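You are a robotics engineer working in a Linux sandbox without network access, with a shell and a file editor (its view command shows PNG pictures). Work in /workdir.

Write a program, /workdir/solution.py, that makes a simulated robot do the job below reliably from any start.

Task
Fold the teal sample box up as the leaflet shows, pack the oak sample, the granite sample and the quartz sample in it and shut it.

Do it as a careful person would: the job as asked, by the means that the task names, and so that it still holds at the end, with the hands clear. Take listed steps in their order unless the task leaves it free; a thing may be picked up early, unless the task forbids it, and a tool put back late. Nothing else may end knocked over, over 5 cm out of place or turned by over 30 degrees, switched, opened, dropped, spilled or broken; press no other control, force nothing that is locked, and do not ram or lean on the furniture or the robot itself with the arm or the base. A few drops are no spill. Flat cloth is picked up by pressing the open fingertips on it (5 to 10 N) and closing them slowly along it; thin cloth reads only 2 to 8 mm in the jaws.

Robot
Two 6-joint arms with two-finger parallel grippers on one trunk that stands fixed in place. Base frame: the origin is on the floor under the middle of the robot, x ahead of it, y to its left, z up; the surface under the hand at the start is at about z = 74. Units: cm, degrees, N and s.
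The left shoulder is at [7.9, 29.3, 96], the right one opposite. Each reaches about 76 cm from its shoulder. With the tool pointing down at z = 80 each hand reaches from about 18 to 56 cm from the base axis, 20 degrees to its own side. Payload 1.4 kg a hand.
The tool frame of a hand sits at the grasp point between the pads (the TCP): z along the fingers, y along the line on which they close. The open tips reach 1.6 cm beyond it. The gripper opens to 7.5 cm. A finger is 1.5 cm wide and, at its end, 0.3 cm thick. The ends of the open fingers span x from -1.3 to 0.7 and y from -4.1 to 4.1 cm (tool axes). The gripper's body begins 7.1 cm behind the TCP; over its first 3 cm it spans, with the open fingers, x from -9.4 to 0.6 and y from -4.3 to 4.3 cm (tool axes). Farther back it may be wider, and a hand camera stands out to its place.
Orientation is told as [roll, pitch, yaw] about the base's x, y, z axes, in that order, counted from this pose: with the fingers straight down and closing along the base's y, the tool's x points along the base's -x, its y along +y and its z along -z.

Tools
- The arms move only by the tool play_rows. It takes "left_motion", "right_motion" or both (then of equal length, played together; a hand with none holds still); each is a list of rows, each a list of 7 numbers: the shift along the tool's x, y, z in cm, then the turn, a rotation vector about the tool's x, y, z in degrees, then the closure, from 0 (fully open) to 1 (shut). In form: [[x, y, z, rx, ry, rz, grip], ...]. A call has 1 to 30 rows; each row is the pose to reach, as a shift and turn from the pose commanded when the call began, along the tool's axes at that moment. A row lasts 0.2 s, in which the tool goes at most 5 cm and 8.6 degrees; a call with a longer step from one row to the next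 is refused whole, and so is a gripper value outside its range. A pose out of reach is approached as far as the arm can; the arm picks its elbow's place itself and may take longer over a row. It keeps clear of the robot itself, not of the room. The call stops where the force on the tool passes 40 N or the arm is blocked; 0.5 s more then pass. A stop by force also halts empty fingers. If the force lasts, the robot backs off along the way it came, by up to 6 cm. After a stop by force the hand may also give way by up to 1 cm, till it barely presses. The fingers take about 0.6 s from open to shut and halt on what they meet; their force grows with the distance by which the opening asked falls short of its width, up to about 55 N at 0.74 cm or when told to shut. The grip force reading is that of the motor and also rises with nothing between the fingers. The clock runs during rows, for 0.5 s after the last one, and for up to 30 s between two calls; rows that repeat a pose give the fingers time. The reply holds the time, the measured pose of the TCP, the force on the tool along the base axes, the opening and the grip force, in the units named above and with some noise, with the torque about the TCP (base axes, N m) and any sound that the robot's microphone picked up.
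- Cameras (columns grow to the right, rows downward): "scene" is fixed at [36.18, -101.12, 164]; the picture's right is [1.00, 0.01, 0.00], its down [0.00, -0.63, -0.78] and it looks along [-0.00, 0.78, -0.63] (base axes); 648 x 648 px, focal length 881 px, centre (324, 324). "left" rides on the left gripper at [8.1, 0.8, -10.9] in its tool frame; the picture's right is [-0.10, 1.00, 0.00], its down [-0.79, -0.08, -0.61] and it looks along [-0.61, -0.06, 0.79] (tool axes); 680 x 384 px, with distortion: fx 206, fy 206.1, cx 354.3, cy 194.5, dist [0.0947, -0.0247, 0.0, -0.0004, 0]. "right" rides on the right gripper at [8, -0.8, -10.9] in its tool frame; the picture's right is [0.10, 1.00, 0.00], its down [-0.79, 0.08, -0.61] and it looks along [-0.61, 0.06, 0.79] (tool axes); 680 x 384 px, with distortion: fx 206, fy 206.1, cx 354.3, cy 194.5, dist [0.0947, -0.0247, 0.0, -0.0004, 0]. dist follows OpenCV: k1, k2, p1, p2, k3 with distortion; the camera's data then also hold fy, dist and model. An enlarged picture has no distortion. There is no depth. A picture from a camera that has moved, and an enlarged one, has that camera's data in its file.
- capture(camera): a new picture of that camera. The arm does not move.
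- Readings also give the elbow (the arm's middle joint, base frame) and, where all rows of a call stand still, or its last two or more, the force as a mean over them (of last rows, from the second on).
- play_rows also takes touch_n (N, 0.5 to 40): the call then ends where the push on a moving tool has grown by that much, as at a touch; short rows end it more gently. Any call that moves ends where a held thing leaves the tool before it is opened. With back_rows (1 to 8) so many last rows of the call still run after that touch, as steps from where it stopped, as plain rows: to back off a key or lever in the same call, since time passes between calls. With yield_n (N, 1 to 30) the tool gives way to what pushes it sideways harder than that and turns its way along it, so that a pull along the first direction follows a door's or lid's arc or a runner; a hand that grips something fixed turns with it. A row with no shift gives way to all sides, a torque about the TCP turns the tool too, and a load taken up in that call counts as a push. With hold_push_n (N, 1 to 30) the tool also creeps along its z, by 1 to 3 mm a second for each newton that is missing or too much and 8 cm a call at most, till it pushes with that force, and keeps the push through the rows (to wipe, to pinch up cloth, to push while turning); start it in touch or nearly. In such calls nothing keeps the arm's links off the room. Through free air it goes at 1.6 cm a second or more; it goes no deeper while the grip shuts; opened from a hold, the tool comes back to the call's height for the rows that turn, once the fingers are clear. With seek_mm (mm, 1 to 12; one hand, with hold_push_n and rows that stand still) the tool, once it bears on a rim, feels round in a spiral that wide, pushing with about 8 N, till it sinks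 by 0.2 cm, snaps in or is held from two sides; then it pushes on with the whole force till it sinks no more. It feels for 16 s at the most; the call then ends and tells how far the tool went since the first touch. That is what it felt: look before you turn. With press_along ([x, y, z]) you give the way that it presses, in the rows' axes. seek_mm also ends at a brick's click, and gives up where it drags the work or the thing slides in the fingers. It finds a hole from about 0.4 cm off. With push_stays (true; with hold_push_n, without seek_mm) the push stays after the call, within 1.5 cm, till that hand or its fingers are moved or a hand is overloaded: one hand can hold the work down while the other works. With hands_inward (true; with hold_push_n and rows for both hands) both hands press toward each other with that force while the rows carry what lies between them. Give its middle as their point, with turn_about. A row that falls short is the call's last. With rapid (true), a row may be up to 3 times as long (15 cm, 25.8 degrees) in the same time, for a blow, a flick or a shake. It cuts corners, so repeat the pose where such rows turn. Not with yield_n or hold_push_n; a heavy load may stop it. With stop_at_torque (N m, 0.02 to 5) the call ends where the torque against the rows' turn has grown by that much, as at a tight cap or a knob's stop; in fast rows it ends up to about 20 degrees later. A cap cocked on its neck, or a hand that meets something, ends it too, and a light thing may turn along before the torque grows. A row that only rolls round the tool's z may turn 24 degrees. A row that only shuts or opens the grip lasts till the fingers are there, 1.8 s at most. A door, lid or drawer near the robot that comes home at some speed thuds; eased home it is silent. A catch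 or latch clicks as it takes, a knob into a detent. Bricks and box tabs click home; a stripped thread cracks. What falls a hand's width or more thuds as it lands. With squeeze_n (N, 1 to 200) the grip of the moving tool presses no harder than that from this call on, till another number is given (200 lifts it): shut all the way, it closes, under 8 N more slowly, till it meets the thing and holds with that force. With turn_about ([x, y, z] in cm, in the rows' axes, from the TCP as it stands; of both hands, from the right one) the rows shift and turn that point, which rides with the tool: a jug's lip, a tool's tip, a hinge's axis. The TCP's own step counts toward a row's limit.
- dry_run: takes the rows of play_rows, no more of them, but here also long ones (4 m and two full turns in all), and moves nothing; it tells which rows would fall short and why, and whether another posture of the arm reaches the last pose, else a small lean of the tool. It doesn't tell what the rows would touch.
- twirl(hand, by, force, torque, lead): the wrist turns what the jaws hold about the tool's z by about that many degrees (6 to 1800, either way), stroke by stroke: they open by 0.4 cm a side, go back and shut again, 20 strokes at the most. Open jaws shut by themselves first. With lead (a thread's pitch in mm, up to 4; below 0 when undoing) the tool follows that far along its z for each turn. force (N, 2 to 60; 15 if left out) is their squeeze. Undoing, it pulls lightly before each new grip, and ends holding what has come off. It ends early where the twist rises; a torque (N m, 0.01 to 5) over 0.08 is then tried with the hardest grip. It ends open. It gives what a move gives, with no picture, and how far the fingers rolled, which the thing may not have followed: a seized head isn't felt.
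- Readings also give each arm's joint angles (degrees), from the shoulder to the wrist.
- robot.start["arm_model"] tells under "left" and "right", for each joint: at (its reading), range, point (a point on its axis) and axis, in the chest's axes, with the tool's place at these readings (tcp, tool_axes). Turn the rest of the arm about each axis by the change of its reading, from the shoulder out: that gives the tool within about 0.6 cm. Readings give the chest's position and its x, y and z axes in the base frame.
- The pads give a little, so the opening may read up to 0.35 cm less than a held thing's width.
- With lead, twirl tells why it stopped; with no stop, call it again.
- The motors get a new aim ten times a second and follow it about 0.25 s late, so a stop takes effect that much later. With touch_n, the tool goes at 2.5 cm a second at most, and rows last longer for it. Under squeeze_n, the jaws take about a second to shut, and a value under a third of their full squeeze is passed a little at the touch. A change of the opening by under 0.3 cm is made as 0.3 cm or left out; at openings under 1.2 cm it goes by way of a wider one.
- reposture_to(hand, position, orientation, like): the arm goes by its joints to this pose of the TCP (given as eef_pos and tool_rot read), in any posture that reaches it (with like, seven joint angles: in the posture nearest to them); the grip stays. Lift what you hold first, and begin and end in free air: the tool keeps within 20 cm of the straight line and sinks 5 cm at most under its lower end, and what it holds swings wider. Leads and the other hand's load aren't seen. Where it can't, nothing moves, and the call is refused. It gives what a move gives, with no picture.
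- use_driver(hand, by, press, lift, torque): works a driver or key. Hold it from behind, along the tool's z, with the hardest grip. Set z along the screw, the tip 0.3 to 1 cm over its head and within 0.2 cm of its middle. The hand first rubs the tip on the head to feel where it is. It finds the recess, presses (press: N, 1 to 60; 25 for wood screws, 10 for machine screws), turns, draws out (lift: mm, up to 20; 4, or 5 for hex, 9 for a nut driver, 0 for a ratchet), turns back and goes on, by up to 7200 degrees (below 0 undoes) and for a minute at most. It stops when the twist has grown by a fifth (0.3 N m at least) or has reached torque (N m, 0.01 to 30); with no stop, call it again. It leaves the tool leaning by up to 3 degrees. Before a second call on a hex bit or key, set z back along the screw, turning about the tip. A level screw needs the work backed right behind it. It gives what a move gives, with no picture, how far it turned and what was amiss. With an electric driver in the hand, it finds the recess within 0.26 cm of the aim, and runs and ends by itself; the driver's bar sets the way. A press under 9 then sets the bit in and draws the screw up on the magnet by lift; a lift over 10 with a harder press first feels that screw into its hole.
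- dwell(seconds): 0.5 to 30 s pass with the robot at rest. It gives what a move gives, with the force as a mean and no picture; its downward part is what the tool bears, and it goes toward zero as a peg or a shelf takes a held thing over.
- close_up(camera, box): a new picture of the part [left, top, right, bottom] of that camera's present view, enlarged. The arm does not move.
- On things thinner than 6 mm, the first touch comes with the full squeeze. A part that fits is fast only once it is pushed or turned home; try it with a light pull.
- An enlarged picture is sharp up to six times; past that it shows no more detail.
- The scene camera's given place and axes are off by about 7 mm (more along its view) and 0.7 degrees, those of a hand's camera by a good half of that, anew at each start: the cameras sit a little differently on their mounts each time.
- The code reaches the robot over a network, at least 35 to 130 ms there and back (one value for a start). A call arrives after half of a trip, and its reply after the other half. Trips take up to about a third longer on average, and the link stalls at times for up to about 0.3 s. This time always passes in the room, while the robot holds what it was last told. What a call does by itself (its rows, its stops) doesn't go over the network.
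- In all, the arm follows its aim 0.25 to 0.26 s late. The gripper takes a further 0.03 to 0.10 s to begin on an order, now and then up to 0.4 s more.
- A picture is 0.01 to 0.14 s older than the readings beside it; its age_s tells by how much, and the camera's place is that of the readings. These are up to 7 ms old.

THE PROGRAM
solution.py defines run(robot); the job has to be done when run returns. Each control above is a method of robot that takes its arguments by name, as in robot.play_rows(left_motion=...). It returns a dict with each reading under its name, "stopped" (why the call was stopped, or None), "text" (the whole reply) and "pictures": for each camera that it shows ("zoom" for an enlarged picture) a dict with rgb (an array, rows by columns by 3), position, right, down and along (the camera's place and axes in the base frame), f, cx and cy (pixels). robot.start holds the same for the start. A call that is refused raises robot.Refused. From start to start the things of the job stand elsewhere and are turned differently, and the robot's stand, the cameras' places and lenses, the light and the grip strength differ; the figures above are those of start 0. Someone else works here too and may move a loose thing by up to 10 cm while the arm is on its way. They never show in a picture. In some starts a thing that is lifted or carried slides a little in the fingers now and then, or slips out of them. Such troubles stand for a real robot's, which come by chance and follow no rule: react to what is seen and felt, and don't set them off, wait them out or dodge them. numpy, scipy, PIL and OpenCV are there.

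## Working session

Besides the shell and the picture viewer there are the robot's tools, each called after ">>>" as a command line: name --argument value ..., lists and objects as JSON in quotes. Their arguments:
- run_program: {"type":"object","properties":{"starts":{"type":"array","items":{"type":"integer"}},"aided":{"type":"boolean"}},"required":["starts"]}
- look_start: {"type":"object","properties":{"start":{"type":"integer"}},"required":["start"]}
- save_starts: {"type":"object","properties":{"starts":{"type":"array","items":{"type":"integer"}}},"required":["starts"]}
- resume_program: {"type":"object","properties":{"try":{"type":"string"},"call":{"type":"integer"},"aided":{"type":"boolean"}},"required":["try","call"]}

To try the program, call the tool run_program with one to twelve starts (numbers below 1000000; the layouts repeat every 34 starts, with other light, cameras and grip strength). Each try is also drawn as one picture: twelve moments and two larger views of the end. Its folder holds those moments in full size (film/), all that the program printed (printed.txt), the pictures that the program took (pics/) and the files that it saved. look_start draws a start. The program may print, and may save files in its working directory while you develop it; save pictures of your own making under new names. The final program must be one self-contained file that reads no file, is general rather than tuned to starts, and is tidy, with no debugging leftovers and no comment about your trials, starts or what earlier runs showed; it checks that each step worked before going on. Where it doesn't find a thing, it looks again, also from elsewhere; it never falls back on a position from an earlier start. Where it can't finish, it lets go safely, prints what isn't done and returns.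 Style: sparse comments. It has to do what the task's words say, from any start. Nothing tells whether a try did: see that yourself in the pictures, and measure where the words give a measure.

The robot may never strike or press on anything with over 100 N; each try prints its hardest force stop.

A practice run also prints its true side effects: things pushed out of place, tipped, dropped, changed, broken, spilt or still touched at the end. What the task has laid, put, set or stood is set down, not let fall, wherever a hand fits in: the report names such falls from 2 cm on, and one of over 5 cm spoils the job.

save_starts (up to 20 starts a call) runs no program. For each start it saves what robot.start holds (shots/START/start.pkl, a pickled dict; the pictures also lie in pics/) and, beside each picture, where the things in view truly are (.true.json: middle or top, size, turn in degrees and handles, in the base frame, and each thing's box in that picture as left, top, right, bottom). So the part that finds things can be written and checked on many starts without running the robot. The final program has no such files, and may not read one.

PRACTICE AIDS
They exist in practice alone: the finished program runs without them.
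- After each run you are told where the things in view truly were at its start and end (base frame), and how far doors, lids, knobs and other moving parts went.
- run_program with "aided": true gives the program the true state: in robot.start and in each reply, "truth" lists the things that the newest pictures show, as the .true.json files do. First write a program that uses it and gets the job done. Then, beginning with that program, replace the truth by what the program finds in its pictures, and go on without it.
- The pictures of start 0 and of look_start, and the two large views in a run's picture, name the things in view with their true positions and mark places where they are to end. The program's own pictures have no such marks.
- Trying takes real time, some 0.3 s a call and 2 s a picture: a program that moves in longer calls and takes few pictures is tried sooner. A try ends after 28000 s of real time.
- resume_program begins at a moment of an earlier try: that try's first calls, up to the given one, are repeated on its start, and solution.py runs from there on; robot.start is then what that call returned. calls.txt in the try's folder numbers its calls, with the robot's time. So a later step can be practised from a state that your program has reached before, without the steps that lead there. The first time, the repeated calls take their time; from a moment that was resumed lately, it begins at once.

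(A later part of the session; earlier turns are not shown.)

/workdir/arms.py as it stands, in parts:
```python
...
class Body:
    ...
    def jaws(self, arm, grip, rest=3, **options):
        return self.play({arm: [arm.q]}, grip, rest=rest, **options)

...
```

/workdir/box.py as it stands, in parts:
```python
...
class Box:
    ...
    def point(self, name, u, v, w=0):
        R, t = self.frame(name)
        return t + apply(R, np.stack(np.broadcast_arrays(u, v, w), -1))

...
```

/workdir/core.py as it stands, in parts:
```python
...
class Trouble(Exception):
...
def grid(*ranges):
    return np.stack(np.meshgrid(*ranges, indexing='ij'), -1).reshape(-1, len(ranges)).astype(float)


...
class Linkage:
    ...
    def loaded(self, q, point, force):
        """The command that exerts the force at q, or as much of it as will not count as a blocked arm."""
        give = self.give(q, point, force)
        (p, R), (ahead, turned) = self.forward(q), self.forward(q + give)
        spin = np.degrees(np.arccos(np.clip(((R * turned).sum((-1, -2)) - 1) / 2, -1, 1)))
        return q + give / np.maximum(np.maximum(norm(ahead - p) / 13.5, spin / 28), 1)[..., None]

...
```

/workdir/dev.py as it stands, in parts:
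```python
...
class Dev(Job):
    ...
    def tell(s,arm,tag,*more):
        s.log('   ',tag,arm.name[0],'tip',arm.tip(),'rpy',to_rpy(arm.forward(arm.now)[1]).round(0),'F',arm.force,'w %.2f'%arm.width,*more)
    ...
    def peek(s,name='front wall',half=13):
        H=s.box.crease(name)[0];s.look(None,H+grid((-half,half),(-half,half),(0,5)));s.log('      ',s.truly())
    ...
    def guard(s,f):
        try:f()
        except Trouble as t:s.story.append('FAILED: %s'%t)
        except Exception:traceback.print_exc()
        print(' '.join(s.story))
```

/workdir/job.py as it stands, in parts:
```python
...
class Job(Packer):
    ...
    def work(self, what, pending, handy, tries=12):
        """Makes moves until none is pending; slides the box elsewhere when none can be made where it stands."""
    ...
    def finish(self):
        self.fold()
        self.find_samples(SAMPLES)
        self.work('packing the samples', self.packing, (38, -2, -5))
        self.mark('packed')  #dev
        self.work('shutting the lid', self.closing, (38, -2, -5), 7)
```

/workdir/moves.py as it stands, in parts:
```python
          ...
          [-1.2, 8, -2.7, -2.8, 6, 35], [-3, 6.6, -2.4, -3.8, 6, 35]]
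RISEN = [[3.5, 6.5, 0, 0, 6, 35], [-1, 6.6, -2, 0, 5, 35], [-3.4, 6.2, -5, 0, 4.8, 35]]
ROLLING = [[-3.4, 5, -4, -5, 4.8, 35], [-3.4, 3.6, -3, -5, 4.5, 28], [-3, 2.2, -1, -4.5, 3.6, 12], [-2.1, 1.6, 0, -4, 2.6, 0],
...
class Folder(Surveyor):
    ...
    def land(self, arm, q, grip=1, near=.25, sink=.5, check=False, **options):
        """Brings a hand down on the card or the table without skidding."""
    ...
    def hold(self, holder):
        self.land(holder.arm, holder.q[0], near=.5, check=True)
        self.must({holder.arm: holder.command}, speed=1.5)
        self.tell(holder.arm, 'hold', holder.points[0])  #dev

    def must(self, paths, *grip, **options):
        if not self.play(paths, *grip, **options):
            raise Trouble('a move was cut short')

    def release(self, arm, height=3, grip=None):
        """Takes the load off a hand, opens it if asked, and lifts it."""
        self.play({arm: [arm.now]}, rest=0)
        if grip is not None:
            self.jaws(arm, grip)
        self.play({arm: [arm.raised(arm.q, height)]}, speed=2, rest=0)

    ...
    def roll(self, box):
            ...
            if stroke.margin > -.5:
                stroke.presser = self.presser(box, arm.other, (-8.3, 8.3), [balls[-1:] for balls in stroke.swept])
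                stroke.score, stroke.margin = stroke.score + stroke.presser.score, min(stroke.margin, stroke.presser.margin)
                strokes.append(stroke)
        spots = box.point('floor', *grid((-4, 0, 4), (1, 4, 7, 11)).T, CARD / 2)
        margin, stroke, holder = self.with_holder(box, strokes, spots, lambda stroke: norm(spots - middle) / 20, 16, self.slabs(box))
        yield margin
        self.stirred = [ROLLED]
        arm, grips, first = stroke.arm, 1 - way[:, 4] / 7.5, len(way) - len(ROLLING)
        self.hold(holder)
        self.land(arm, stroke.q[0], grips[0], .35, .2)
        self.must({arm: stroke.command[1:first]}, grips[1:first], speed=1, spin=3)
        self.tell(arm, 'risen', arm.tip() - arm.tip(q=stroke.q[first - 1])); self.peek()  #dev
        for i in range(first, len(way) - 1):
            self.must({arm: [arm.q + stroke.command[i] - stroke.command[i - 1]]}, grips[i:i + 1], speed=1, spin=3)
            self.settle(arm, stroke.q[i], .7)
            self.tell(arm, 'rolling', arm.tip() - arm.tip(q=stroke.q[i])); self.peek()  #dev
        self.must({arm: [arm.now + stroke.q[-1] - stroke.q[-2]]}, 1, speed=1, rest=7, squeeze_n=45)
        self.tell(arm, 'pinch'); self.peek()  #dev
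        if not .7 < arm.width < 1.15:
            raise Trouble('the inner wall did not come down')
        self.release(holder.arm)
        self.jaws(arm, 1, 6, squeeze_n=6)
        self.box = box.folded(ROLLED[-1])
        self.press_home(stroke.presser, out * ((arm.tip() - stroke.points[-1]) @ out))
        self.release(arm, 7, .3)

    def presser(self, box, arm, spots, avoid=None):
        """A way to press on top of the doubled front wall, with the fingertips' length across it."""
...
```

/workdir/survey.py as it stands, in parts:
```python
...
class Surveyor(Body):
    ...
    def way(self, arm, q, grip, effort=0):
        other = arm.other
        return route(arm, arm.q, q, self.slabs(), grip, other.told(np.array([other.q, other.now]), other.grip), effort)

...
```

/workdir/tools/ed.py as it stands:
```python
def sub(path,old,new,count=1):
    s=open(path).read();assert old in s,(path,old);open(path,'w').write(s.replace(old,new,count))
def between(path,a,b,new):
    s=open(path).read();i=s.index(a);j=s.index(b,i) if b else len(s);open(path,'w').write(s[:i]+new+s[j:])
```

View /workdir/scratch/m.png

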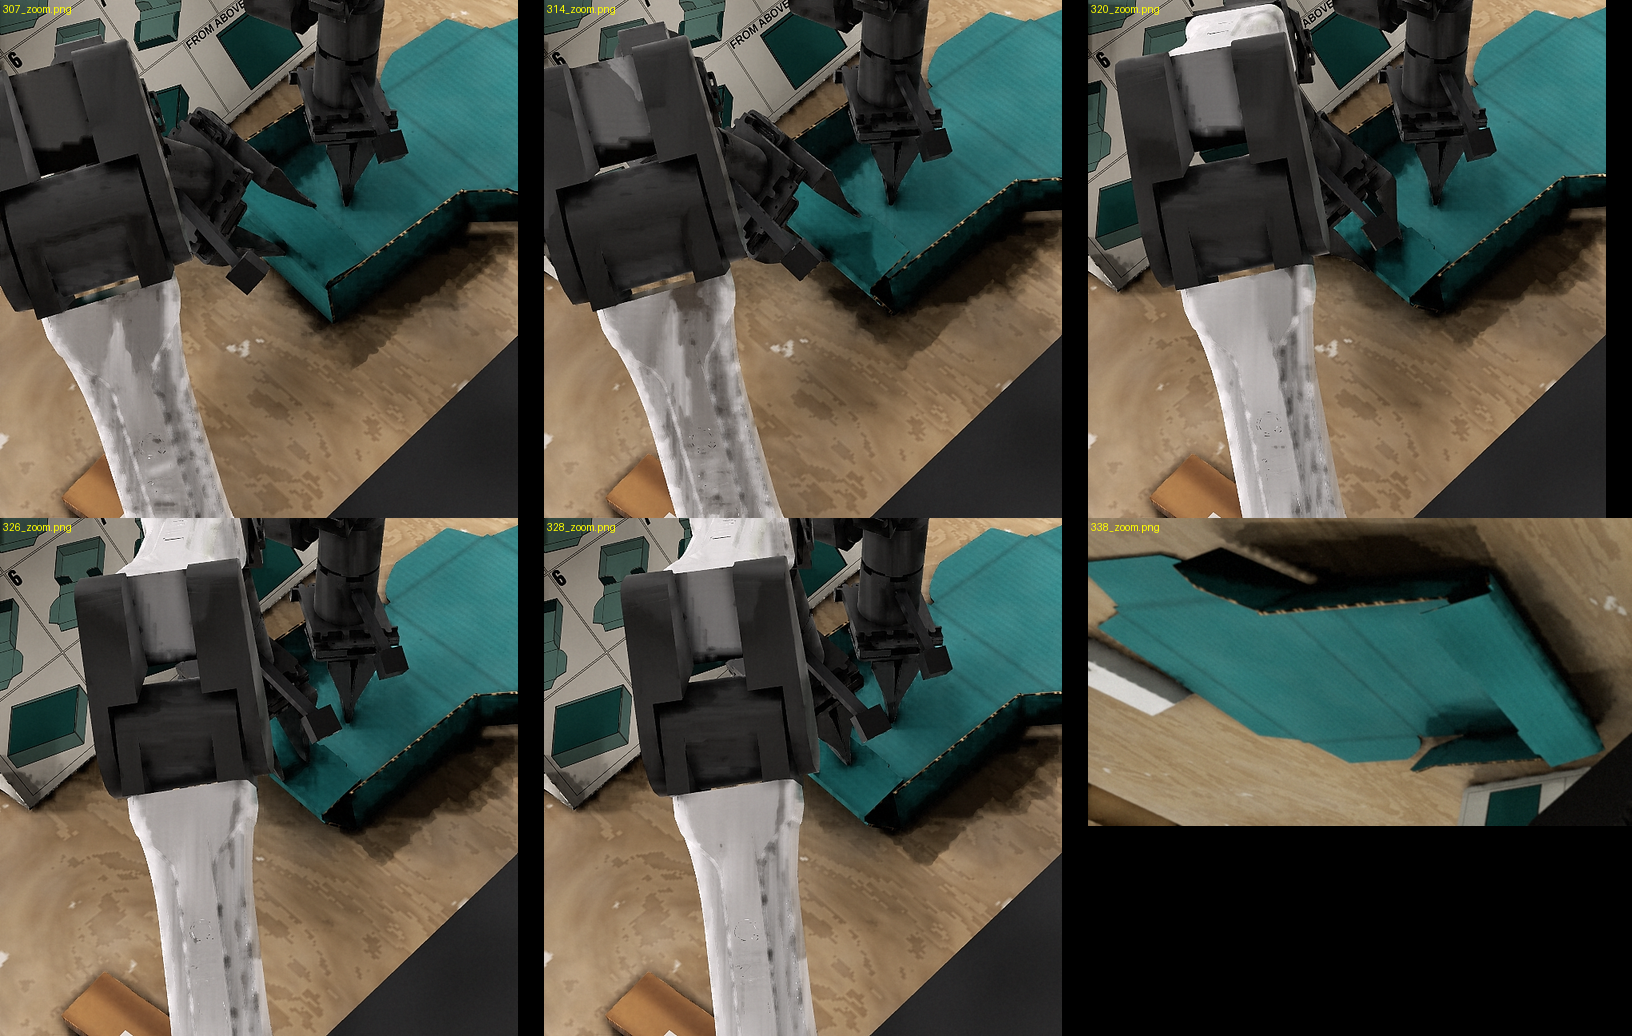

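```bash
cd /workdir && for r in 066 067 068 069; do echo == $r; grep -n -A14 '> roll' runs/${r}_start25/log.txt | cut -c1-200 | head -34; done; git log --oneline 2>/dev/null | head -3
```

```text
== 066
52:271 > roll 
53-274 confirm 0.92 [-0.1  0.1 -0. ]
54-278     hold r tip [ 43.1 -15.8  74. ] rpy [  0.   0. -30.] F [-0.1 -0.1 13.8] w 0.00 [ 43.1 -15.7  74.3]
55-283     roll 5 l tip [43.5  4.  80.3] rpy [-34.  -7.   3.] F [-0.   3.3 -0.4] w 0.00 [-0.4  0.6 -1.2]
56-284        TRUE [ 43.3 -10.3 178. ] ls 90 rs 92 lfe 91 rfe 91 lbe -18 rbe -43 fw 34 wt 12 iw 26
57-285     roll 6 l tip [43.6  5.3 79.6] rpy [-35.  -7.   3.] F [ 0.7  1.1 -0.3] w 6.04 [-0.4 -0.4 -0.1]
58-286        TRUE [ 43.3 -10.3 178. ] ls 90 rs 92 lfe 91 rfe 91 lbe -18 rbe -43 fw 51 wt 8 iw 20
59-287     roll 10 l tip [43.  -2.5 77.5] rpy [-35.  -7.   3.] F [-0.5  3.1  4.8] w 6.04 [-0.6  0.7 -0.1]
60-288        TRUE [ 43.3 -10.3 178. ] ls 90 rs 91 lfe 92 rfe 92 lbe -18 rbe -43 fw 91 wt 63 iw 29
61-289     roll 12 l tip [43.1 -3.1 75.7] rpy [-20.  -8.   1.] F [-0.6 -0.4  4.6] w 3.80 [-0.6 -0.1 -0.8]
62-290        TRUE [ 43.3 -10.3 178. ] ls 90 rs 91 lfe 90 rfe 91 lbe -18 rbe -43 fw 90 wt 98 iw 35
63-291     roll 14 l tip [43.  -2.6 75.2] rpy [-1. -8. -2.] F [-1.5  0.6  5.5] w 2.39 [-0.7  0.  -1.2]
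64-292        TRUE [ 43.3 -10.3 178. ] ls 90 rs 91 lfe 90 rfe 91 lbe -18 rbe -43 fw 90 wt 98 iw 59
65-293     roll 15 l tip [43.1 -1.9 75.3] rpy [-0. -8. -2.] F [ 2.1 -2.1  5.2] w 0.84 [-0.6  0.1 -0.9]
66-294        TRUE [ 43.3 -10.3 178. ] ls 90 rs 91 lfe 90 rfe 90 lbe -18 rbe -43 fw 90 wt 70 iw 110
--
69:306 > roll 
70-309 confirm 0.80 [-0.1  0.2  0.1]
71-313     hold r tip [ 43.  -15.7  74. ] rpy [ -0.  -0. -60.] F [-0.8 -0.5 13.2] w 0.00 [ 43.  -15.6  74.3]
72-318     roll 5 l tip [43.1  2.7 81.1] rpy [-38. -15.   8.] F [-0.4  0.2 -1.1] w 0.00 [-0.7 -0.8 -0.3]
73-319        TRUE [ 43.2 -10.1 178. ] ls 90 rs 91 lfe 89 rfe 90 lbe -18 rbe -43 fw 52 wt 54 iw 62
74-320     roll 6 l tip [43.8  4.7 80.5] rpy [-38. -16.   9.] F [ 0.5 -0.4 -0.1] w 6.04 [-0.1 -1.2  0.8]
75-321        TRUE [ 43.2 -10.1 178. ] ls 90 rs 91 lfe 89 rfe 90 lbe -18 rbe -43 fw 52 wt 54 iw 62
76-322     roll 10 l tip [41.7 -1.9 75.8] rpy [-33. -14.   8.] F [-0.7  1.   1.5] w 6.04 [-1.8  1.1 -1.8]
77-323        TRUE [ 43.2 -10.1 178. ] ls 90 rs 91 lfe 91 rfe 90 lbe -18 rbe -43 fw 51 wt 56 iw 63
78-324     roll 12 l tip [41.8 -1.9 75.1] rpy [-19. -15.   4.] F [-2.3  1.9  5.1] w 4.41 [-1.7  0.9 -1.5]
79-325        TRUE [ 43.2 -10.2 178. ] ls 91 rs 92 lfe 134 rfe 129 lbe -18 rbe -43 fw 55 wt 12 iw 110
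80-326     roll 14 l tip [42.2 -1.6 75.5] rpy [ -0. -16.  -3.] F [-4.8  6.5  7.4] w 4.48 [-1.4  0.9 -0.9]
81-327        TRUE [ 43.5 -10.2 176. ] ls 94 rs 92 lfe 158 rfe 133 lbe -18 rbe -43 fw 61 wt 18 iw 103 bw 3
82-328     roll 15 l tip [42.2 -1.6 75.3] rpy [ -1. -16.  -3.] F [0.  0.8 1.8] w 4.48 [-1.3  0.2 -0.9]
83-329        TRUE [ 43.5 -10.2 176. ] ls 94 rs 92 lfe 159 rfe 92 lbe -18 rbe -43 fw 62 wt 19 iw 102 bw 2
--
86:341 > roll 
87-344 confirm 0.82 [-0.1  0.3 -0.1]
== 067
19:237 > roll 
20-240 confirm 0.91 [-0.1  0.3 -0. ]
21-244     hold r tip [ 43.3 -18.1  74. ] rpy [-0. -0. -0.] F [-0.1 -0.5 13.8] w 0.00 [ 43.2 -17.9  74.3]
22-249     roll 5 l tip [44.9  7.1 80.1] rpy [-34.  -7.   2.] F [ 0.4  4.2 -0.7] w 0.00 [-0.1  1.  -1.4]
23-250        TRUE [ 43.9  -7.5 176. ] ls 92 rs 92 lfe 91 rfe 91 lbe -18 rbe -43 fw 14 wt 10 iw 42 bw 6
24-251     roll 6 l tip [45.   8.4 79.9] rpy [-35.  -8.   1.] F [0.1 2.1 0.5] w 6.04 [-0.2 -0.2  0.1]
25-252        TRUE [ 43.9  -7.5 176. ] ls 91 rs 92 lfe 91 rfe 91 lbe -18 rbe -43 fw 35 wt 7 iw 35 bw 6
26-253     roll 10 l tip [44.2  0.4 77.6] rpy [-34.  -8.   1.] F [-0.8  3.1  4.9] w 6.04 [-0.3  0.8 -0. ]
27-254        TRUE [ 43.9  -7.5 176. ] ls 90 rs 91 lfe 94 rfe 93 lbe -18 rbe -43 fw 91 wt 45 iw 49
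28-255     roll 12 l tip [44.  -0.  75.4] rpy [-20.  -9.  -1.] F [-1.  -0.4  3.3] w 3.76 [-0.5  0.1 -1.1]
29-256        TRUE [ 43.9  -7.5 176. ] ls 90 rs 91 lfe 90 rfe 91 lbe -18 rbe -43 fw 88 wt 89 iw 52
30-257     roll 14 l tip [43.8  0.3 74.8] rpy [-1. -8. -4.] F [-1.1  1.   4.4] w 2.43 [-0.8  0.1 -1.6]
31-258        TRUE [ 43.9  -7.5 176. ] ls 90 rs 91 lfe 90 rfe 90 lbe -18 rbe -43 fw 89 wt 96 iw 63
32-258 CHECKPOINT pinch
33-259     sq10 l tip [44.   0.4 74.8] rpy [-1. -8. -4.] F [ 1.7 -2.1  2.7] w 2.43 9.6 None
== 068
== 069
13:215 > roll 
14-218 confirm 0.94 [-0.1  0.2  0. ]
15-222     hold r tip [43.9 -8.6 74. ] rpy [ 13.   7. -29.] F [-0.1  0.3 13.6] w 0.00 [43.9 -8.3 74.3]
16-228     rolled l tip [44.   0.1 75. ] rpy [ 0. -9. -4.] F [-1.8  1.3  1.6] w 2.17 [-0.5  0.3 -0.9]
17-229        TRUE [ 43.8  -7.8 176. ] ls 90 rs 92 lfe 90 rfe 90 lbe -18 rbe -43 fw 88 wt 69 iw 95
18-230     pinch l tip [44.1  0.7 75. ] rpy [ 1. -9. -4.] F [ 0.8 -0.3  0.2] w 0.84
19-231        TRUE [ 43.8  -7.8 176. ] ls 90 rs 91 lfe 90 rfe 90 lbe -18 rbe -43 fw 90 wt 67 iw 113
20-235     seated l tip [43.9  0.8 74.9] rpy [ 1. -9. -4.] F [ 1.3 -0.5 18.1] w 0.84 [44.5 -0.  75.4] None
21-236        TRUE [ 43.9  -7.8 176. ] ls 90 rs 91 lfe 90 rfe 90 lbe -18 rbe -43 fw 90 wt 67 iw 113
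22-246   seen 0.88 [ 43.9  -7.  175.9] ls 91(0.9) rs 92(1.0) lfe 88(0.7) rfe 88(0.9) lbe -19(0.9) rbe -42(0.9) fw 53(0.8) wt 58(0.3) iw 44(0.7) TRUE [ 43.8  -7.5 176. ] ls 90 rs 91 lfe 89 rfe 90 lbe -
23-246 rolling the front wall [('roll', None)] [2.]
24:246 > roll 
25-249 confirm 0.92 [-0.1  0.3  0.1]
26-253     hold r tip [44.  -8.4 74. ] rpy [ 13.   7. -29.] F [ 0.4  0.1 14.5] w 0.00 [43.8 -8.  74.3]
27-259     rolled l tip [44.2  0.9 78.6] rpy [  1. -10.  -4.] F [-3.1  3.1 13.4] w 2.36 [-0.2  0.9  2.7]
28-260        TRUE [ 43.8  -7.6 176. ] ls 90 rs 91 lfe 89 rfe 92 lbe -18 rbe -43 fw 78 wt 47 iw 78
29-261     pinch l tip [44.3  0.8 78.8] rpy [  0. -10.  -4.] F [-1.7  1.3 12.2] w 0.61
30-262        TRUE [ 43.8  -7.6 176. ] ls 90 rs 91 lfe 90 rfe 90 lbe -18 rbe -43 fw 90 wt 40 iw 128
31-266     seated l tip [44.   1.1 78.1] rpy [ 1. -9. -4.] F [-2.5  1.7 28.7] w 0.76 [44.4  0.2 75.4] None
32-267        TRUE [ 43.8  -7.6 176. ] ls 90 rs 91 lfe 90 rfe 90 lbe -18 rbe -43 fw 90 wt 45 iw 114
33-277   seen 0.83 [ 43.8  -7.7 176. ] ls 90(0.9) rs 93(1.0) lfe 89(0.8) rfe 87(0.7) lbe -20(0.8) rbe -42(0.9) fw 73(0.3) wt 59(0.5) iw 22(0.6) TRUE [ 43.8  -8.2 176. ] ls 90 rs 91 lfe 89 rfe 90 lbe -
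34-277 rolling the front wall [('roll', None)] [2.5]
35:277 > roll 
36-280 confirm 0.82 [-0.1  0.4  0.1]
37-284     hold r tip [ 43.4 -12.   73.9] rpy [ 14.  -1. -60.] F [ 0.8  0.6 14.1] w 0.00 [ 43.5 -11.7  74.3]
38-290     rolled l tip [44.2  0.4 78.6] rpy [ 0. -9. -4.] F [-3.2  3.5 14.4] w 2.32 [-0.1  1.   2.7]
39-291        TRUE [ 43.8  -8.2 176. ] ls 90 rs 91 lfe 89 rfe 92 lbe -18 rbe -43 fw 77 wt 36 iw 89
40-292     pinch l tip [44.3  0.1 78.8] rpy [ -1. -10.  -4.] F [-2.   1.9 11.9] w 0.61
41-293        TRUE [ 43.8  -8.2 176. ] ls 90 rs 91 lfe 90 rfe 90 lbe -18 rbe -43 fw 91 wt 35 iw 130
42-297     seated l tip [43.9  0.3 78.2] rpy [ 0. -9. -4.] F [-1.6  1.7 28.8] w 0.68 [44.3 -0.4 75.4] None
43-298        TRUE [ 43.8  -8.2 176. ] ls 90 rs 91 lfe 90 rfe 90 lbe -18 rbe -43 fw 90 wt 38 iw 124
44-308   seen 0.75 [ 43.8  -8.2 176.1] ls 90(0.9) rs 92(1.0) lfe 101(0.2) rfe 94(0.2) lbe -19(0.9) rbe -43(0.8) fw 110(0.1) iw 79(0.4) TRUE [ 43.7  -8.8 176. ] ls 90 rs 91 lfe 89 rfe 90 lbe -18 rbe -4
45-308 rolling the front wall [('roll', None)] [2.]
46:308 > roll 
```

```bash
cd /workdir && cat tools/ed.py
python - <<'E'
import sys;sys.path.insert(0,'tools')
from ed import *
sub('moves.py',"RISEN = [[3.5, 6.5, 0, 0, 6, 35], [-1, 6.6, -2, 0, 5, 35], [-3.4, 6.2, -5, 0, 4.8, 35]]","RISEN = [[-.9, 6.6, 0, 0, 7.5, 35], [-4.2, 6.2, -2, 0, 7.5, 35], [-5.6, 6.5, -8, 0, 7.5, 35]]")
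between('moves.py',"        arm, grips, first = stroke.arm, 1 - way","        if not .7 < arm.width < 1.15:","""        arm, grips = stroke.arm, 1 - way[:, 4] / 7.5
        self.hold(holder)
        self.land(arm, stroke.q[0], grips[0], .35, .2)
        self.must({arm: stroke.command[1:-1]}, grips[1:-1], speed=1, spin=3)
        self.tell(arm, 'rolled', arm.tip() - arm.tip(q=stroke.q[-2])); self.peek()  #dev
        if arm.tip()[2] > TABLE + 3.4:
            raise Trouble('the fingers did not get down beside the front wall')
        self.must({arm: stroke.command[-1:]}, 1, speed=1, rest=7, squeeze_n=45)
        self.tell(arm, 'pinch'); self.peek()  #dev
""")
E
sed -n '/def roll/,/def presser/p' moves.py | tail -24
cat > solution.py <<'E'
import sys;sys.path.insert(0,'/workdir')
from dev import *
def run(robot):
    j=Dev(robot,'/workdir/runs/069_start25/c215.pkl')
    def f():
        j.work('rolling the front wall', j.front_wall, (39, 2, 10), 3)
        j.finish()
    j.guard(f)
E
```

```text
def sub(path,old,new,count=1):
    s=open(path).read();assert old in s,(path,old);open(path,'w').write(s.replace(old,new,count))
def between(path,a,b,new):
    s=open(path).read();i=s.index(a);j=s.index(b,i) if b else len(s);open(path,'w').write(s[:i]+new+s[j:])
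                stroke.score, stroke.margin = stroke.score + stroke.presser.score, min(stroke.margin, stroke.presser.margin)
                strokes.append(stroke)
        spots = box.point('floor', *grid((-4, 0, 4), (1, 4, 7, 11)).T, CARD / 2)
        margin, stroke, holder = self.with_holder(box, strokes, spots, lambda stroke: norm(spots - middle) / 20, 16, self.slabs(box))
        yield margin
        self.stirred = [ROLLED]
        arm, grips = stroke.arm, 1 - way[:, 4] / 7.5
        self.hold(holder)
        self.land(arm, stroke.q[0], grips[0], .35, .2)
        self.must({arm: stroke.command[1:-1]}, grips[1:-1], speed=1, spin=3)
        self.tell(arm, 'rolled', arm.tip() - arm.tip(q=stroke.q[-2])); self.peek()  #dev
        if arm.tip()[2] > TABLE + 3.4:
            raise Trouble('the fingers did not get down beside the front wall')
        self.must({arm: stroke.command[-1:]}, 1, speed=1, rest=7, squeeze_n=45)
        self.tell(arm, 'pinch'); self.peek()  #dev
        if not .7 < arm.width < 1.15:
            raise Trouble('the inner wall did not come down')
        self.release(holder.arm)
        self.jaws(arm, 1, 6, squeeze_n=6)
        self.box = box.folded(ROLLED[-1])
        self.press_home(stroke.presser, out * ((arm.tip() - stroke.points[-1]) @ out))
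        self.release(arm, 7, .3)

    def presser(self, box, arm, spots, avoid=None):
```

>>> resume_program --try "069_start25" --call 215 --aided true

```text
start 25: the program ran to its end; ended at 581 s after 140 calls; force stops 1, the hardest at 41 N; side effects: none; picture: runs/071_start25/film.png
truly, at the start (base frame, cm): teal sample box middle [43.9, -6.8, 74.1], turned 176.0 degrees; oak sample middle [32.9, 24.1, 75.0], turned -172.0 degrees; teal sample box inside top [43.9, -6.9, 74.3], turned 176.0 degrees; granite sample middle [25.8, -47.2, 75.0], turned 180.0 degrees; quartz sample middle [39.5, -45.6, 75.0], turned -164.0 degrees; teal sample box right lid wing middle [31.5, -27.1, 74.1], turned to 0.0 degrees (shut 90.0, open 0.0); teal sample box lid flap middle [42.0, -37.1, 74.1], turned to 0.0 degrees (shut 90.0, open 0.0); teal sample box lid middle [42.6, -27.4, 74.1], turned to 0.0 degrees (shut 90.0, open 0.0); teal sample box right back ear middle [31.2, -16.5, 74.1], turned to 0.0 degrees (shut 90.0, open 0.0); teal sample box back wall middle [43.3, -17.4, 74.1], turned to -0.0 degrees (shut 90.0, open 0.0); teal sample box left lid wing middle [53.6, -28.5, 74.1], turned to 0.0 degrees (shut 90.0, open 0.0); teal sample box right side middle [31.8, -6.0, 74.1], turned to 0.0 degrees (shut 90.0, open 0.0); teal sample box inner wall middle [45.0, 9.4, 74.1], turned to 0.0 degrees (shut 90.0, open 0.0); teal sample box right front ear middle [32.6, 4.7, 74.1], turned to -0.0 degrees (shut 90.0, open 0.0); teal sample box wall top middle [44.8, 6.6, 74.1], turned to -0.0 degrees (shut 90.0, open 0.0); teal sample box left back ear middle [55.3, -18.1, 74.1], turned to 0.0 degrees (shut 90.0, open 0.0)
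truly, at the end (base frame, cm): teal sample box middle [42.5, -6.3, 74.2], turned 161.0 degrees; oak sample middle [32.9, 24.1, 75.0], turned -172.0 degrees; teal sample box inside top [42.5, -6.5, 74.3], turned 161.0 degrees; granite sample middle [25.8, -47.2, 75.0], turned 180.0 degrees; quartz sample middle [39.5, -45.6, 75.0], turned -164.0 degrees; teal sample box lid flap middle [32.6, -35.0, 74.2], turned to 0.0 degrees (shut 90.0, open 0.0); teal sample box lid middle [35.8, -25.9, 74.1], turned to 0.0 degrees (shut 90.0, open 0.0); teal sample box right lid wing middle [25.2, -22.6, 74.2], turned to 0.2 degrees (shut 90.0, open 0.0); teal sample box right back ear middle [28.5, -11.9, 76.7], turned to -43.2 degrees (shut 90.0, open 0.0); teal sample box left lid wing middle [46.2, -29.8, 74.2], turned to 0.0 degrees (shut 90.0, open 0.0); teal sample box back wall middle [39.1, -16.4, 74.2], turned to -0.0 degrees (shut 90.0, open 0.0); teal sample box left back ear middle [49.1, -19.6, 76.6], turned to -17.8 degrees (shut 90.0, open 0.0); teal sample box right side middle [33.5, -3.2, 76.6], turned to 91.8 degrees (shut 90.0, open 0.0); teal sample box right front ear middle [38.8, 3.3, 76.5], turned to 89.6 degrees (shut 90.0, open 0.0); teal sample box wall top middle [46.2, 4.3, 78.4], turned to 34.9 degrees (shut 90.0, open 0.0); teal sample box left side middle [51.7, -9.5, 76.6], turned to 89.8 degrees (shut 90.0, open 0.0)
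truly, parts that move: teal sample box right lid wing turns from 90 (shut) to 0 (open) degrees: 0 at the start, 0 to 0.3 on the way, 0.2 at the end; teal sample box lid flap turns from 90 (shut) to 0 (open) degrees: 0 at the start, 0 to 0 on the way, 0 at the end; teal sample box lid turns from 90 (shut) to 0 (open) degrees: 0 at the start, 0 to 0.2 on the way, 0 at the end; teal sample box right back ear turns from 90 (shut) to 0 (open) degrees: 0 at the start, -43.2 to 0 on the way, -43.2 at the end; teal sample box back wall turns from 90 (shut) to 0 (open) degrees: -0 at the start, -0.5 to -0 on the way, -0 at the end; teal sample box left lid wing turns from 90 (shut) to 0 (open) degrees: 0 at the start, 0 to 0 on the way, 0 at the end; teal sample box right side turns from 90 (shut) to 0 (open) degrees: 0 at the start, 0 to 91.8 on the way, 91.8 at the end; teal sample box inner wall turns from 90 (shut) to 0 (open) degrees: 0 at the start, -0.1 to 122 on the way, 75.9 at the end
ro- [a move was cut short] ro- ro- FAILED: rolling the front wall
```

```bash
cd /workdir; cat runs/071_start25/log.txt | cut -c1-230
```

```text
215 rolling the front wall [('roll', None)] [0.8]
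215 > roll 
218 confirm 0.89 [-0.2  0.4 -0.1]
222     hold r tip [43.9 -8.6 74. ] rpy [14. -0. -0.] F [ 0.1  0.6 15.1] w 0.00 [43.9 -8.3 74.3]
228     rolled l tip [40.9  0.1 75.7] rpy [ -1. -30.  -3.] F [-0.6  0.7  2.6] w 2.47 [-0.1 -0.2 -0. ]
229        TRUE [ 43.8  -7.8 176. ] ls 90 rs 91 lfe 90 rfe 90 lbe -18 rbe -43 fw 88 wt 60 iw 98
230     pinch l tip [41.   0.9 75.7] rpy [  0. -30.  -4.] F [ 0.2 -0.3  1.8] w 0.84
231        TRUE [ 43.8  -7.8 176. ] ls 90 rs 91 lfe 90 rfe 90 lbe -18 rbe -43 fw 90 wt 62 iw 118
242     landed r tip [52.9 -0.  79.5] rpy [  7.  13. -68.] F [1.2 0.3 0.5] w 0.00 [52.8 -0.1 79.5]
243     latch r tip [52.8 -0.3 79.1] rpy [  6.  13. -68.] F [ 0.2  0.1 10.2] w 0.00 [52.8 -0.1 79.5] None
244        TRUE [ 43.9  -7.8 176. ] ls 90 rs 91 lfe 90 rfe 90 lbe -18 rbe -43 fw 90 wt 61 iw 118
245     latch r tip [52.7 -0.4 78.9] rpy [  6.  13. -68.] F [-0.7 -0.1 16.9] w 0.00 [52.8 -0.1 79.5] None
246        TRUE [ 43.9  -7.8 176. ] ls 90 rs 91 lfe 90 rfe 90 lbe -18 rbe -43 fw 90 wt 61 iw 118
247     latch r tip [52.5 -0.5 78.7] rpy [  5.  13. -68.] F [-0.3  0.3 21.5] w 0.00 [52.8 -0.1 79.5] None
248        TRUE [ 43.8  -7.8 176. ] ls 90 rs 91 lfe 90 rfe 90 lbe -18 rbe -43 fw 90 wt 61 iw 118
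249     latch r tip [52.5 -0.5 78.7] rpy [  5.  13. -68.] F [-0.1 -0.  22. ] w 0.00 [52.8 -0.1 79.5] None
250        TRUE [ 43.8  -7.8 176. ] ls 90 rs 91 lfe 90 rfe 90 lbe -18 rbe -43 fw 90 wt 61 iw 118
262   seen 0.89 [ 43.8  -7.9 176.1] ls 91(0.9) rs 92(1.0) lfe 88(0.8) rfe 88(0.7) lbe -19(0.9) rbe -42(0.9) fw 55(0.6) iw 107(0.8) TRUE [ 43.8  -8.4 176. ] ls 90 rs 91 lfe 89 rfe 90 lbe -18 rbe -43 fw 52 wt 35 iw 71
262 rolling the front wall [('roll', None)] [0.9]
262 > roll 
265 confirm 0.90 [-0.1  0.3  0. ]
269     hold r tip [43.8 -9.3 74. ] rpy [ 12.   7. -29.] F [-0.8  0.1 13.8] w 0.00 [43.8 -8.9 74.3]
274     rolled l tip [40.6 -0.7 75.4] rpy [-1.  0. -4.] F [-1.8  1.   1.9] w 2.62 [-0.2 -0.3 -0.3]
275        TRUE [ 43.8  -8.6 177. ] ls 90 rs 92 lfe 90 rfe 90 lbe -18 rbe -43 fw 88 wt 48 iw 107
276     pinch l tip [40.8  0.1 75.5] rpy [ 0.  0. -4.] F [ 1.9 -1.9 -0.6] w 0.84
277        TRUE [ 43.8  -8.6 177. ] ls 90 rs 92 lfe 90 rfe 90 lbe -18 rbe -43 fw 91 wt 57 iw 122
280 route gap -0.7
285   !! ['stopped in row 2 (right hand): the force on the tool passed its limit at 41 N (the readings are from after the stop) (hand on the other arm); the commanded pose is now th'] stopped in row 2 (right hand): the force on th
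291     landed r tip [40.8 -2.  86.3] rpy [-57. -12.  86.] F [ -1.3 -13.   29.3] w 0.00 [36.1  0.2 79.5]
292     latch r tip [40.8 -1.  85.2] rpy [-49. -16.  89.] F [  0.7 -15.2  29.3] w 0.00 [36.1  0.2 79.5] None
293        TRUE [ 43.5  -7.3 170. ] ls 90 rs 92 lfe 90 rfe 90 lbe -18 rbe -43 fw 90 wt 60 iw 120
294   !! ['stopped in row 6 (right hand): the arm was blocked (hand on the other arm); the commanded pose is now the measured one'] stopped in row 6 (right hand): the arm was blocked (hand on the other arm); the commanded pose is 
294 trouble: a move was cut short
299   !! ['right hand out of reach, approached as far as the arm can: row 2 (row 2: the arm would meet the other arm; short by 1.1 cm and 0.0 degrees)'] None [-1.3, 1.2, -3.2] [0.5, -0.8, 1.6]
299 route gap -0.3
308   seen 0.85 [ 43.   -5.5 160.7] ls 92(1.0) rs 92(0.9) lfe 87(0.6) rfe 87(0.5) lbe -19(0.9) rbe -42(0.9) fw 55(0.2) iw 107(0.7) TRUE [ 43.   -5.9 161. ] ls 90 rs 92 lfe 89 rfe 90 lbe -18 rbe -43 fw 52 wt 35 iw 72
308 rolling the front wall [('roll', None)] [1.5]
308 > roll 
311 confirm 0.85 [-0.1  0.4  0.1]
315     hold r tip [42.4 -6.7 74.1] rpy [ 12.  -7. -31.] F [-0.  -0.3 14.8] w 0.00 [42.7 -6.4 74.3]
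321     rolled l tip [41.1  2.5 75.2] rpy [ -2. -28. -19.] F [-1.4  0.   1.8] w 2.74 [-1.  -0.1 -0.6]
322        TRUE [ 42.8  -6.1 162. ] ls 90 rs 92 lfe 90 rfe 90 lbe -18 rbe -43 fw 88 wt 48 iw 109
323     pinch l tip [41.5  3.3 75.2] rpy [ -0. -28. -19.] F [-1.2 -0.9 -0.2] w 0.84
324        TRUE [ 42.8  -6.1 162. ] ls 90 rs 92 lfe 90 rfe 90 lbe -18 rbe -43 fw 91 wt 57 iw 122
335     landed r tip [53.4 -0.9 79.8] rpy [  7.  14. -83.] F [-0.6 -0.2  0.4] w 0.00 [53.3 -1.  79.5]
336     latch r tip [53.1 -1.3 79.1] rpy [  6.  13. -84.] F [ 0.6  0.1 11. ] w 0.00 [53.3 -1.  79.5] None
337        TRUE [ 42.8  -6.1 161. ] ls 90 rs 92 lfe 90 rfe 90 lbe -18 rbe -43 fw 90 wt 59 iw 121
338     latch r tip [53.  -1.4 78.9] rpy [  5.  13. -84.] F [ 0.4  0.4 17.6] w 0.00 [53.3 -1.  79.5] None
339        TRUE [ 42.8  -6.1 161. ] ls 90 rs 92 lfe 90 rfe 90 lbe -18 rbe -43 fw 90 wt 59 iw 121
340     latch r tip [52.8 -1.5 78.7] rpy [  5.  12. -84.] F [ 0.2  0.1 20.1] w 0.00 [53.3 -1.  79.5] None
341        TRUE [ 42.8  -6.1 161. ] ls 90 rs 92 lfe 90 rfe 90 lbe -18 rbe -43 fw 90 wt 59 iw 120
342     latch r tip [52.7 -1.4 78.6] rpy [  5.  12. -84.] F [ 0.3  0.1 20.6] w 0.00 [53.3 -1.  79.5] None
343        TRUE [ 42.8  -6.1 161. ] ls 90 rs 92 lfe 90 rfe 90 lbe -18 rbe -43 fw 90 wt 59 iw 120
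355   seen 0.86 [ 42.6  -5.8 160.7] ls 91(1.0) rs 92(0.9) lfe 87(0.7) rfe 87(0.6) lbe -19(0.9) rbe -42(0.9) fw 51(0.5) wt 39(0.6) iw 70(0.7) TRUE [ 42.5  -6.3 161. ] ls 90 rs 92 lfe 89 rfe 90 lbe -18 rbe -43 fw 58 wt 35 iw 76
```

```bash
cd /workdir
grep -n "" runs/068_start25/log.txt | cut -c1-200 | head -30; sed -n '/def loaded/,/^    def [a-z_]*(/p' core.py; sed -n '/def raised/,/^$/p' core.py; cat rig.py
```

```text
1:259     sq34 l tip [43.9  1.  74.8] rpy [ 0. -8. -4.] F [ 1.5 -0.5  3.6] w 0.87 34.5 None
2:260        TRUE [ 43.9  -7.5 176. ] ls 90 rs 91 lfe 90 rfe 90 lbe -18 rbe -43 fw 90 wt 70 iw 110
3:261     sq200 l tip [43.9  1.  74.8] rpy [ 0. -8. -4.] F [ 1.6 -1.4  2.7] w 0.84 58.9 None
4:262        TRUE [ 43.9  -7.5 176. ] ls 90 rs 91 lfe 90 rfe 90 lbe -18 rbe -43 fw 90 wt 70 iw 110
5:263     sq15 l tip [43.9  1.  74.8] rpy [ 0. -8. -4.] F [ 1.4 -1.2  2.3] w 0.87 18.6 None
6:264        TRUE [ 43.9  -7.5 176. ] ls 90 rs 91 lfe 90 rfe 90 lbe -18 rbe -43 fw 90 wt 70 iw 110
7:265     sq8 l tip [44.   1.  74.8] rpy [ 0. -8. -4.] F [ 1.1 -1.1  2.1] w 0.91 7.4 None
8:266        TRUE [ 43.9  -7.5 176. ] ls 90 rs 91 lfe 90 rfe 90 lbe -18 rbe -43 fw 90 wt 70 iw 110
9:267     sq3 l tip [44.   1.  74.8] rpy [ 0. -8. -4.] F [ 1.  -1.2  2.2] w 0.91 7.8 None
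10:268        TRUE [ 43.9  -7.5 176. ] ls 90 rs 91 lfe 90 rfe 90 lbe -18 rbe -43 fw 90 wt 70 iw 110
11:269     push14 l tip [43.9  1.1 74.7] rpy [ 0. -8. -4.] F [ 0.6 -1.3  7.8] w 0.91 5.9 None
12:270        TRUE [ 43.9  -7.5 176. ] ls 90 rs 91 lfe 90 rfe 90 lbe -18 rbe -43 fw 90 wt 77 iw 103
13:271     push24 l tip [43.8  1.2 74. ] rpy [ 1. -8. -4.] F [ 0.8 -1.1 16.3] w 0.91 6.2 None
14:272        TRUE [ 43.9  -7.5 176. ] ls 90 rs 91 lfe 90 rfe 90 lbe -18 rbe -43 fw 90 wt 80 iw 101
15:274     w1.3 l tip [44.   1.  74.2] rpy [ 0. -9. -4.] F [ 0.9 -0.5  0.3] w 1.33 0.0 None
16:275        TRUE [ 43.9  -7.5 176. ] ls 90 rs 91 lfe 90 rfe 90 lbe -18 rbe -43 fw 90 wt 79 iw 100
17:276     w1.7 l tip [44.   1.1 74.2] rpy [ 1. -9. -4.] F [ 1.1 -0.8  0.6] w 1.75 0.6 None
18:277        TRUE [ 43.9  -7.5 176. ] ls 90 rs 91 lfe 90 rfe 90 lbe -18 rbe -43 fw 90 wt 79 iw 100
19:278     w2.2 l tip [43.9  1.3 74.2] rpy [ 1. -9. -4.] F [ 0.8 -0.3  0.6] w 2.24 0.0 None
20:279        TRUE [ 43.9  -7.5 176. ] ls 90 rs 91 lfe 90 rfe 90 lbe -18 rbe -43 fw 90 wt 79 iw 100
    def loaded(self, q, point, force):
        """The command that exerts the force at q, or as much of it as will not count as a blocked arm."""
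        give = self.give(q, point, force)
        (p, R), (ahead, turned) = self.forward(q), self.forward(q + give)
        spin = np.degrees(np.arccos(np.clip(((R * turned).sum((-1, -2)) - 1) / 2, -1, 1)))
        return q + give / np.maximum(np.maximum(norm(ahead - p) / 13.5, spin / 28), 1)[..., None]

    def balls(self, q, grip):
    def raised(self, q, height):
        p, R = self.forward(q)
        for back in (0, 2, 4, 7):
            for rise in (height, .7 * height):
                up = self.inverse(p + Z * rise - back * heading(q[0]), R)
                if self.slack(up) > (0 if height > 2 else -5):
                    return up
        return q

"""dev harness: counts calls, keeps truth, checkpoints"""
import pickle,json,time,numpy as np
from arms import *
from kin import to_rpy
np.set_printoptions(precision=1,suppress=True,linewidth=220)
LONG={'left wing':'left lid wing','right wing':'right lid wing','flap':'lid flap'}
class Tap:
    out=print
    def __init__(s,robot,start=None):
        s.mock=type(robot).__name__=='Mock';s.r=robot;s.start=dict(robot.start);s.n=0;s.shots=[];s.truth={};s.Refused=getattr(robot,'Refused',Exception);s.upd(robot.start)
        if start is not None:s.resumed=robot.start;s.start=pickle.load(open(f'/workdir/shots/{start}/start.pkl','rb'))
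    def upd(s,r):
        for t in r.get('truth',[]) or []: s.truth[t['name'].replace('teal sample box ','')]=t
    def __getattr__(s,f):
        def call(**kw):
            s.n+=1;r=getattr(s.r,f)(**kw);s.upd(r)
            if f not in('close_up','capture'):
                x=[l[:170] for l in r['text'].split('\n') if l.strip() and not l.startswith(('clock','left_','right_','chest','left joints','right joints','truth','stops so','hardest press'))]
                if x: s.out('  !!',x,r['stopped'],r['left_wrist_force'],r['right_wrist_force'])
            return r
        return call
    def true_box(s):
        t=s.truth['teal sample box'];return Box([*t['centre'][:2],t['yaw']],{k:s.truth.get(LONG.get(k,k),{}).get('now',0) for k in HINGES})
def overlay(box,v):
    im=v.rgb.copy();im[v.hidden>0]=im[v.hidden>0]//2+np.uint8([60,0,60]);P,N,g,o,w,due=edges(box,v,.3)
    for p,ok,d in zip(v.pixels(P)[0],w*(abs(o)<.15),due):
        if d>.05:cv2.circle(im,(int(round(p[0]*4)),int(round(p[1]*4))),4,(255,255,0) if ok>.3*d else (255,0,0),-1,cv2.LINE_AA,2)
    return im
def sheet(ims,path,cols=3,w=540):
    ims=[cv2.resize(i,None,fx=min(w/i.shape[1],w*.57/i.shape[0]),fy=min(w/i.shape[1],w*.57/i.shape[0]),interpolation=cv2.INTER_AREA) for i in ims];h=int(w*.57)+1
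    S=np.zeros((h*-(-len(ims)//cols),w*cols,3),np.uint8)
    for k,i in enumerate(ims):S[k//cols*h:,k%cols*w:][:i.shape[0],:i.shape[1]]=i
    cv2.imwrite(path,S[...,::-1])
def load_views(run,arms,who=None):
    """{call: View} of a run folder"""
    import glob
    files=sorted(glob.glob(f'{run}/pics/*_zoom.json'),key=lambda f:int(f.split('/')[-1].split('_')[0]));A={a.name:a for a in arms}
    shots=who or pickle.load(open(f'{run}/shots.pkl','rb'))
    class L(dict):
        def __missing__(s,n):
            i=[x[0] for x in shots].index(n);j=json.load(open(files[i-len(shots)]));j['rgb']=cv2.imread(files[i-len(shots)][:-4]+'png')[...,::-1].copy()
            v=s[n]=View(j,A.get(shots[i][1]));v.width=shots[i][2];return v
    V=L();V.shots=shots;return V
```

```bash
cd /workdir && python - <<'E'
import sys;sys.path.insert(0,'tools')
from ed import *
between('moves.py',"        self.release(holder.arm)\n        self.jaws(arm, 1, 6, squeeze_n=6)","    def presser(","""        self.seat(arm)
        self.release(arm, 7, .3)
        self.release(holder.arm)

    def seat(self, arm):
        \"\"\"With the pinch eased, the inner finger strokes the inner wall down, so that its tabs enter the slots.\"\"\"
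        for squeeze in (15, 8):
            self.jaws(arm, 1, 6, squeeze_n=squeeze)
            self.tell(arm, 'eased', self.reply[arm.name + '_grasp_force']); self.peek()  #dev
        q, tip = arm.now, arm.tip()
        for force in (12, 19, 26):
            self.must({arm: [arm.loaded(q, tip, -Z * force)]}, speed=1)
            self.tell(arm, 'seating', self.reply[arm.name + '_grasp_force'], self.reply.get('heard')); self.peek()  #dev

""")
between('moves.py',"            if stroke.margin > -.5:\n                stroke.presser","        spots = box.point('floor', *grid((-4, 0, 4), (1, 4","            strokes.append(stroke)\n")
E
sed -n '/def roll(/,/def presser/p' moves.py
cat > solution.py <<'E'
import sys;sys.path.insert(0,'/workdir')
from dev import *
def run(robot):
    j=Dev(robot,'/workdir/runs/069_start25/c215.pkl')
    def f():
        j.work('rolling the front wall', j.front_wall, (39, 2, 10), 2)
    j.guard(f)
E
```

```text
    def roll(self, box):
        """Raises the front wall by its far edge, rolls the inner wall over the ears, and pinches it while the other hand presses it home."""
        middle, axis, out, up = box.crease('front wall')
        way = np.array((RISING if box.angle['front wall'] < 30 else RISEN) + ROLLING)
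        slabs, strokes = self.slabs(box, spared=hanging_on('front wall') + FRONT_EARS), []
        for arm, s, pitch in product(self.arms, (0, -3.5, 3.5), np.arange(-30, 31, 15.)):
            R = turn(axis, -way[:, 5]) @ across_jaws(out, [pitch])[:, None]
            pusher = TIP + Y * (np.sign(R[..., 1] @ -out) * way[:, 4] / 2)[..., None]
            stroke = Stroke(arm, R, middle + axis * s + way[:, :2] @ [out, up], way[:, 2:4] @ [out, up], pusher, .3, abs(pitch) / 30 + abs(s) / 12, slabs)
            strokes.append(stroke)
        spots = box.point('floor', *grid((-4, 0, 4), (1, 4, 7, 11)).T, CARD / 2)
        margin, stroke, holder = self.with_holder(box, strokes, spots, lambda stroke: norm(spots - middle) / 20, 16, self.slabs(box))
        yield margin
        self.stirred = [ROLLED]
        arm, grips = stroke.arm, 1 - way[:, 4] / 7.5
        self.hold(holder)
        self.land(arm, stroke.q[0], grips[0], .35, .2)
        self.must({arm: stroke.command[1:-1]}, grips[1:-1], speed=1, spin=3)
        self.tell(arm, 'rolled', arm.tip() - arm.tip(q=stroke.q[-2])); self.peek()  #dev
        if arm.tip()[2] > TABLE + 3.4:
            raise Trouble('the fingers did not get down beside the front wall')
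        self.must({arm: stroke.command[-1:]}, 1, speed=1, rest=7, squeeze_n=45)
        self.tell(arm, 'pinch'); self.peek()  #dev
        if not .7 < arm.width < 1.15:
            raise Trouble('the inner wall did not come down')
        self.seat(arm)
        self.release(arm, 7, .3)
        self.release(holder.arm)

    def seat(self, arm):
        """With the pinch eased, the inner finger strokes the inner wall down, so that its tabs enter the slots."""
        for squeeze in (15, 8):
            self.jaws(arm, 1, 6, squeeze_n=squeeze)
            self.tell(arm, 'eased', self.reply[arm.name + '_grasp_force']); self.peek()  #dev
        q, tip = arm.now, arm.tip()
        for force in (12, 19, 26):
            self.must({arm: [arm.loaded(q, tip, -Z * force)]}, speed=1)
            self.tell(arm, 'seating', self.reply[arm.name + '_grasp_force'], self.reply.get('heard')); self.peek()  #dev

    def presser(self, box, arm, spots, avoid=None):
```

>>> resume_program --try "069_start25" --call 215 --aided true

```text
start 25: the program ran to its end; ended at 482 s after 76 calls; force stops 0; side effects: none; picture: runs/072_start25/film.png
truly, at the start (base frame, cm): teal sample box middle [43.9, -6.8, 74.1], turned 176.0 degrees; oak sample middle [32.9, 24.1, 75.0], turned -172.0 degrees; teal sample box inside top [43.9, -6.9, 74.3], turned 176.0 degrees; granite sample middle [25.8, -47.2, 75.0], turned 180.0 degrees; quartz sample middle [39.5, -45.6, 75.0], turned -164.0 degrees; teal sample box right lid wing middle [31.5, -27.1, 74.1], turned to 0.0 degrees (shut 90.0, open 0.0); teal sample box lid flap middle [42.0, -37.1, 74.1], turned to 0.0 degrees (shut 90.0, open 0.0); teal sample box lid middle [42.6, -27.4, 74.1], turned to 0.0 degrees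 (shut 90.0, open 0.0); teal sample box right back ear middle [31.2, -16.5, 74.1], turned to 0.0 degrees (shut 90.0, open 0.0); teal sample box back wall middle [43.3, -17.4, 74.1], turned to -0.0 degrees (shut 90.0, open 0.0); teal sample box left lid wing middle [53.6, -28.5, 74.1], turned to 0.0 degrees (shut 90.0, open 0.0); teal sample box right side middle [31.8, -6.0, 74.1], turned to 0.0 degrees (shut 90.0, open 0.0); teal sample box inner wall middle [45.0, 9.4, 74.1], turned to 0.0 degrees (shut 90.0, open 0.0); teal sample box right front ear middle [32.6, 4.7, 74.1], turned to -0.0 degrees (shut 90.0, open 0.0); teal sample box wall top middle [44.8, 6.6, 74.1], turned to -0.0 degrees (shut 90.0, open 0.0); teal sample box left back ear middle [55.3, -18.1, 74.1], turned to 0.0 degrees (shut 90.0, open 0.0)
truly, at the end (base frame, cm): teal sample box middle [43.8, -7.9, 74.2], turned 176.0 degrees; oak sample middle [32.9, 24.1, 75.0], turned -172.0 degrees; teal sample box inside top [43.8, -8.1, 74.3], turned 176.0 degrees; granite sample middle [25.8, -47.2, 75.0], turned 180.0 degrees; quartz sample middle [39.5, -45.6, 75.0], turned -164.0 degrees; teal sample box right lid wing middle [31.4, -28.3, 74.2], turned to 0.3 degrees (shut 90.0, open 0.0); teal sample box right back ear middle [31.8, -17.0, 76.6], turned to -43.2 degrees (shut 90.0, open 0.0); teal sample box lid middle [42.5, -28.6, 74.1], turned to -0.0 degrees (shut 90.0, open 0.0); teal sample box lid flap middle [41.9, -38.3, 74.1], turned to 0.0 degrees (shut 90.0, open 0.0); teal sample box back wall middle [43.1, -18.5, 74.2], turned to 0.0 degrees (shut 90.0, open 0.0); teal sample box right side middle [34.2, -7.4, 76.6], turned to 91.5 degrees (shut 90.0, open 0.0); teal sample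 box left lid wing middle [53.6, -29.6, 74.2], turned to 0.0 degrees (shut 90.0, open 0.0); teal sample box left back ear middle [53.6, -19.0, 76.6], turned to -17.8 degrees (shut 90.0, open 0.0); teal sample box wall top middle [44.5, 3.2, 78.4], turned to 41.7 degrees (shut 90.0, open 0.0); teal sample box inner wall middle [44.3, 0.9, 79.5], turned to 66.0 degrees (shut 90.0, open 0.0); teal sample box right front ear middle [37.6, 0.3, 76.5], turned to 89.5 degrees (shut 90.0, open 0.0)
truly, parts that move: teal sample box right lid wing turns from 90 (shut) to 0 (open) degrees: 0 at the start, 0 to 0.3 on the way, 0.3 at the end; teal sample box lid flap turns from 90 (shut) to 0 (open) degrees: 0 at the start, 0 to 0 on the way, 0 at the end; teal sample box lid turns from 90 (shut) to 0 (open) degrees: 0 at the start, 0 to 0 on the way, -0 at the end; teal sample box right back ear turns from 90 (shut) to 0 (open) degrees: 0 at the start, -43.2 to 0 on the way, -43.2 at the end; teal sample box back wall turns from 90 (shut) to 0 (open) degrees: -0 at the start, -0 to -0 on the way, 0 at the end; teal sample box left lid wing turns from 90 (shut) to 0 (open) degrees: 0 at the start, 0 to 0 on the way, 0 at the end; teal sample box right side turns from 90 (shut) to 0 (open) degrees: 0 at the start, 0 to 91.6 on the way, 91.5 at the end; teal sample box inner wall turns from 90 (shut) to 0 (open) degrees: 0 at the start, 0 to 111.4 on the way, 66 at the end
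ro- ro- FAILED: rolling the front wall
```

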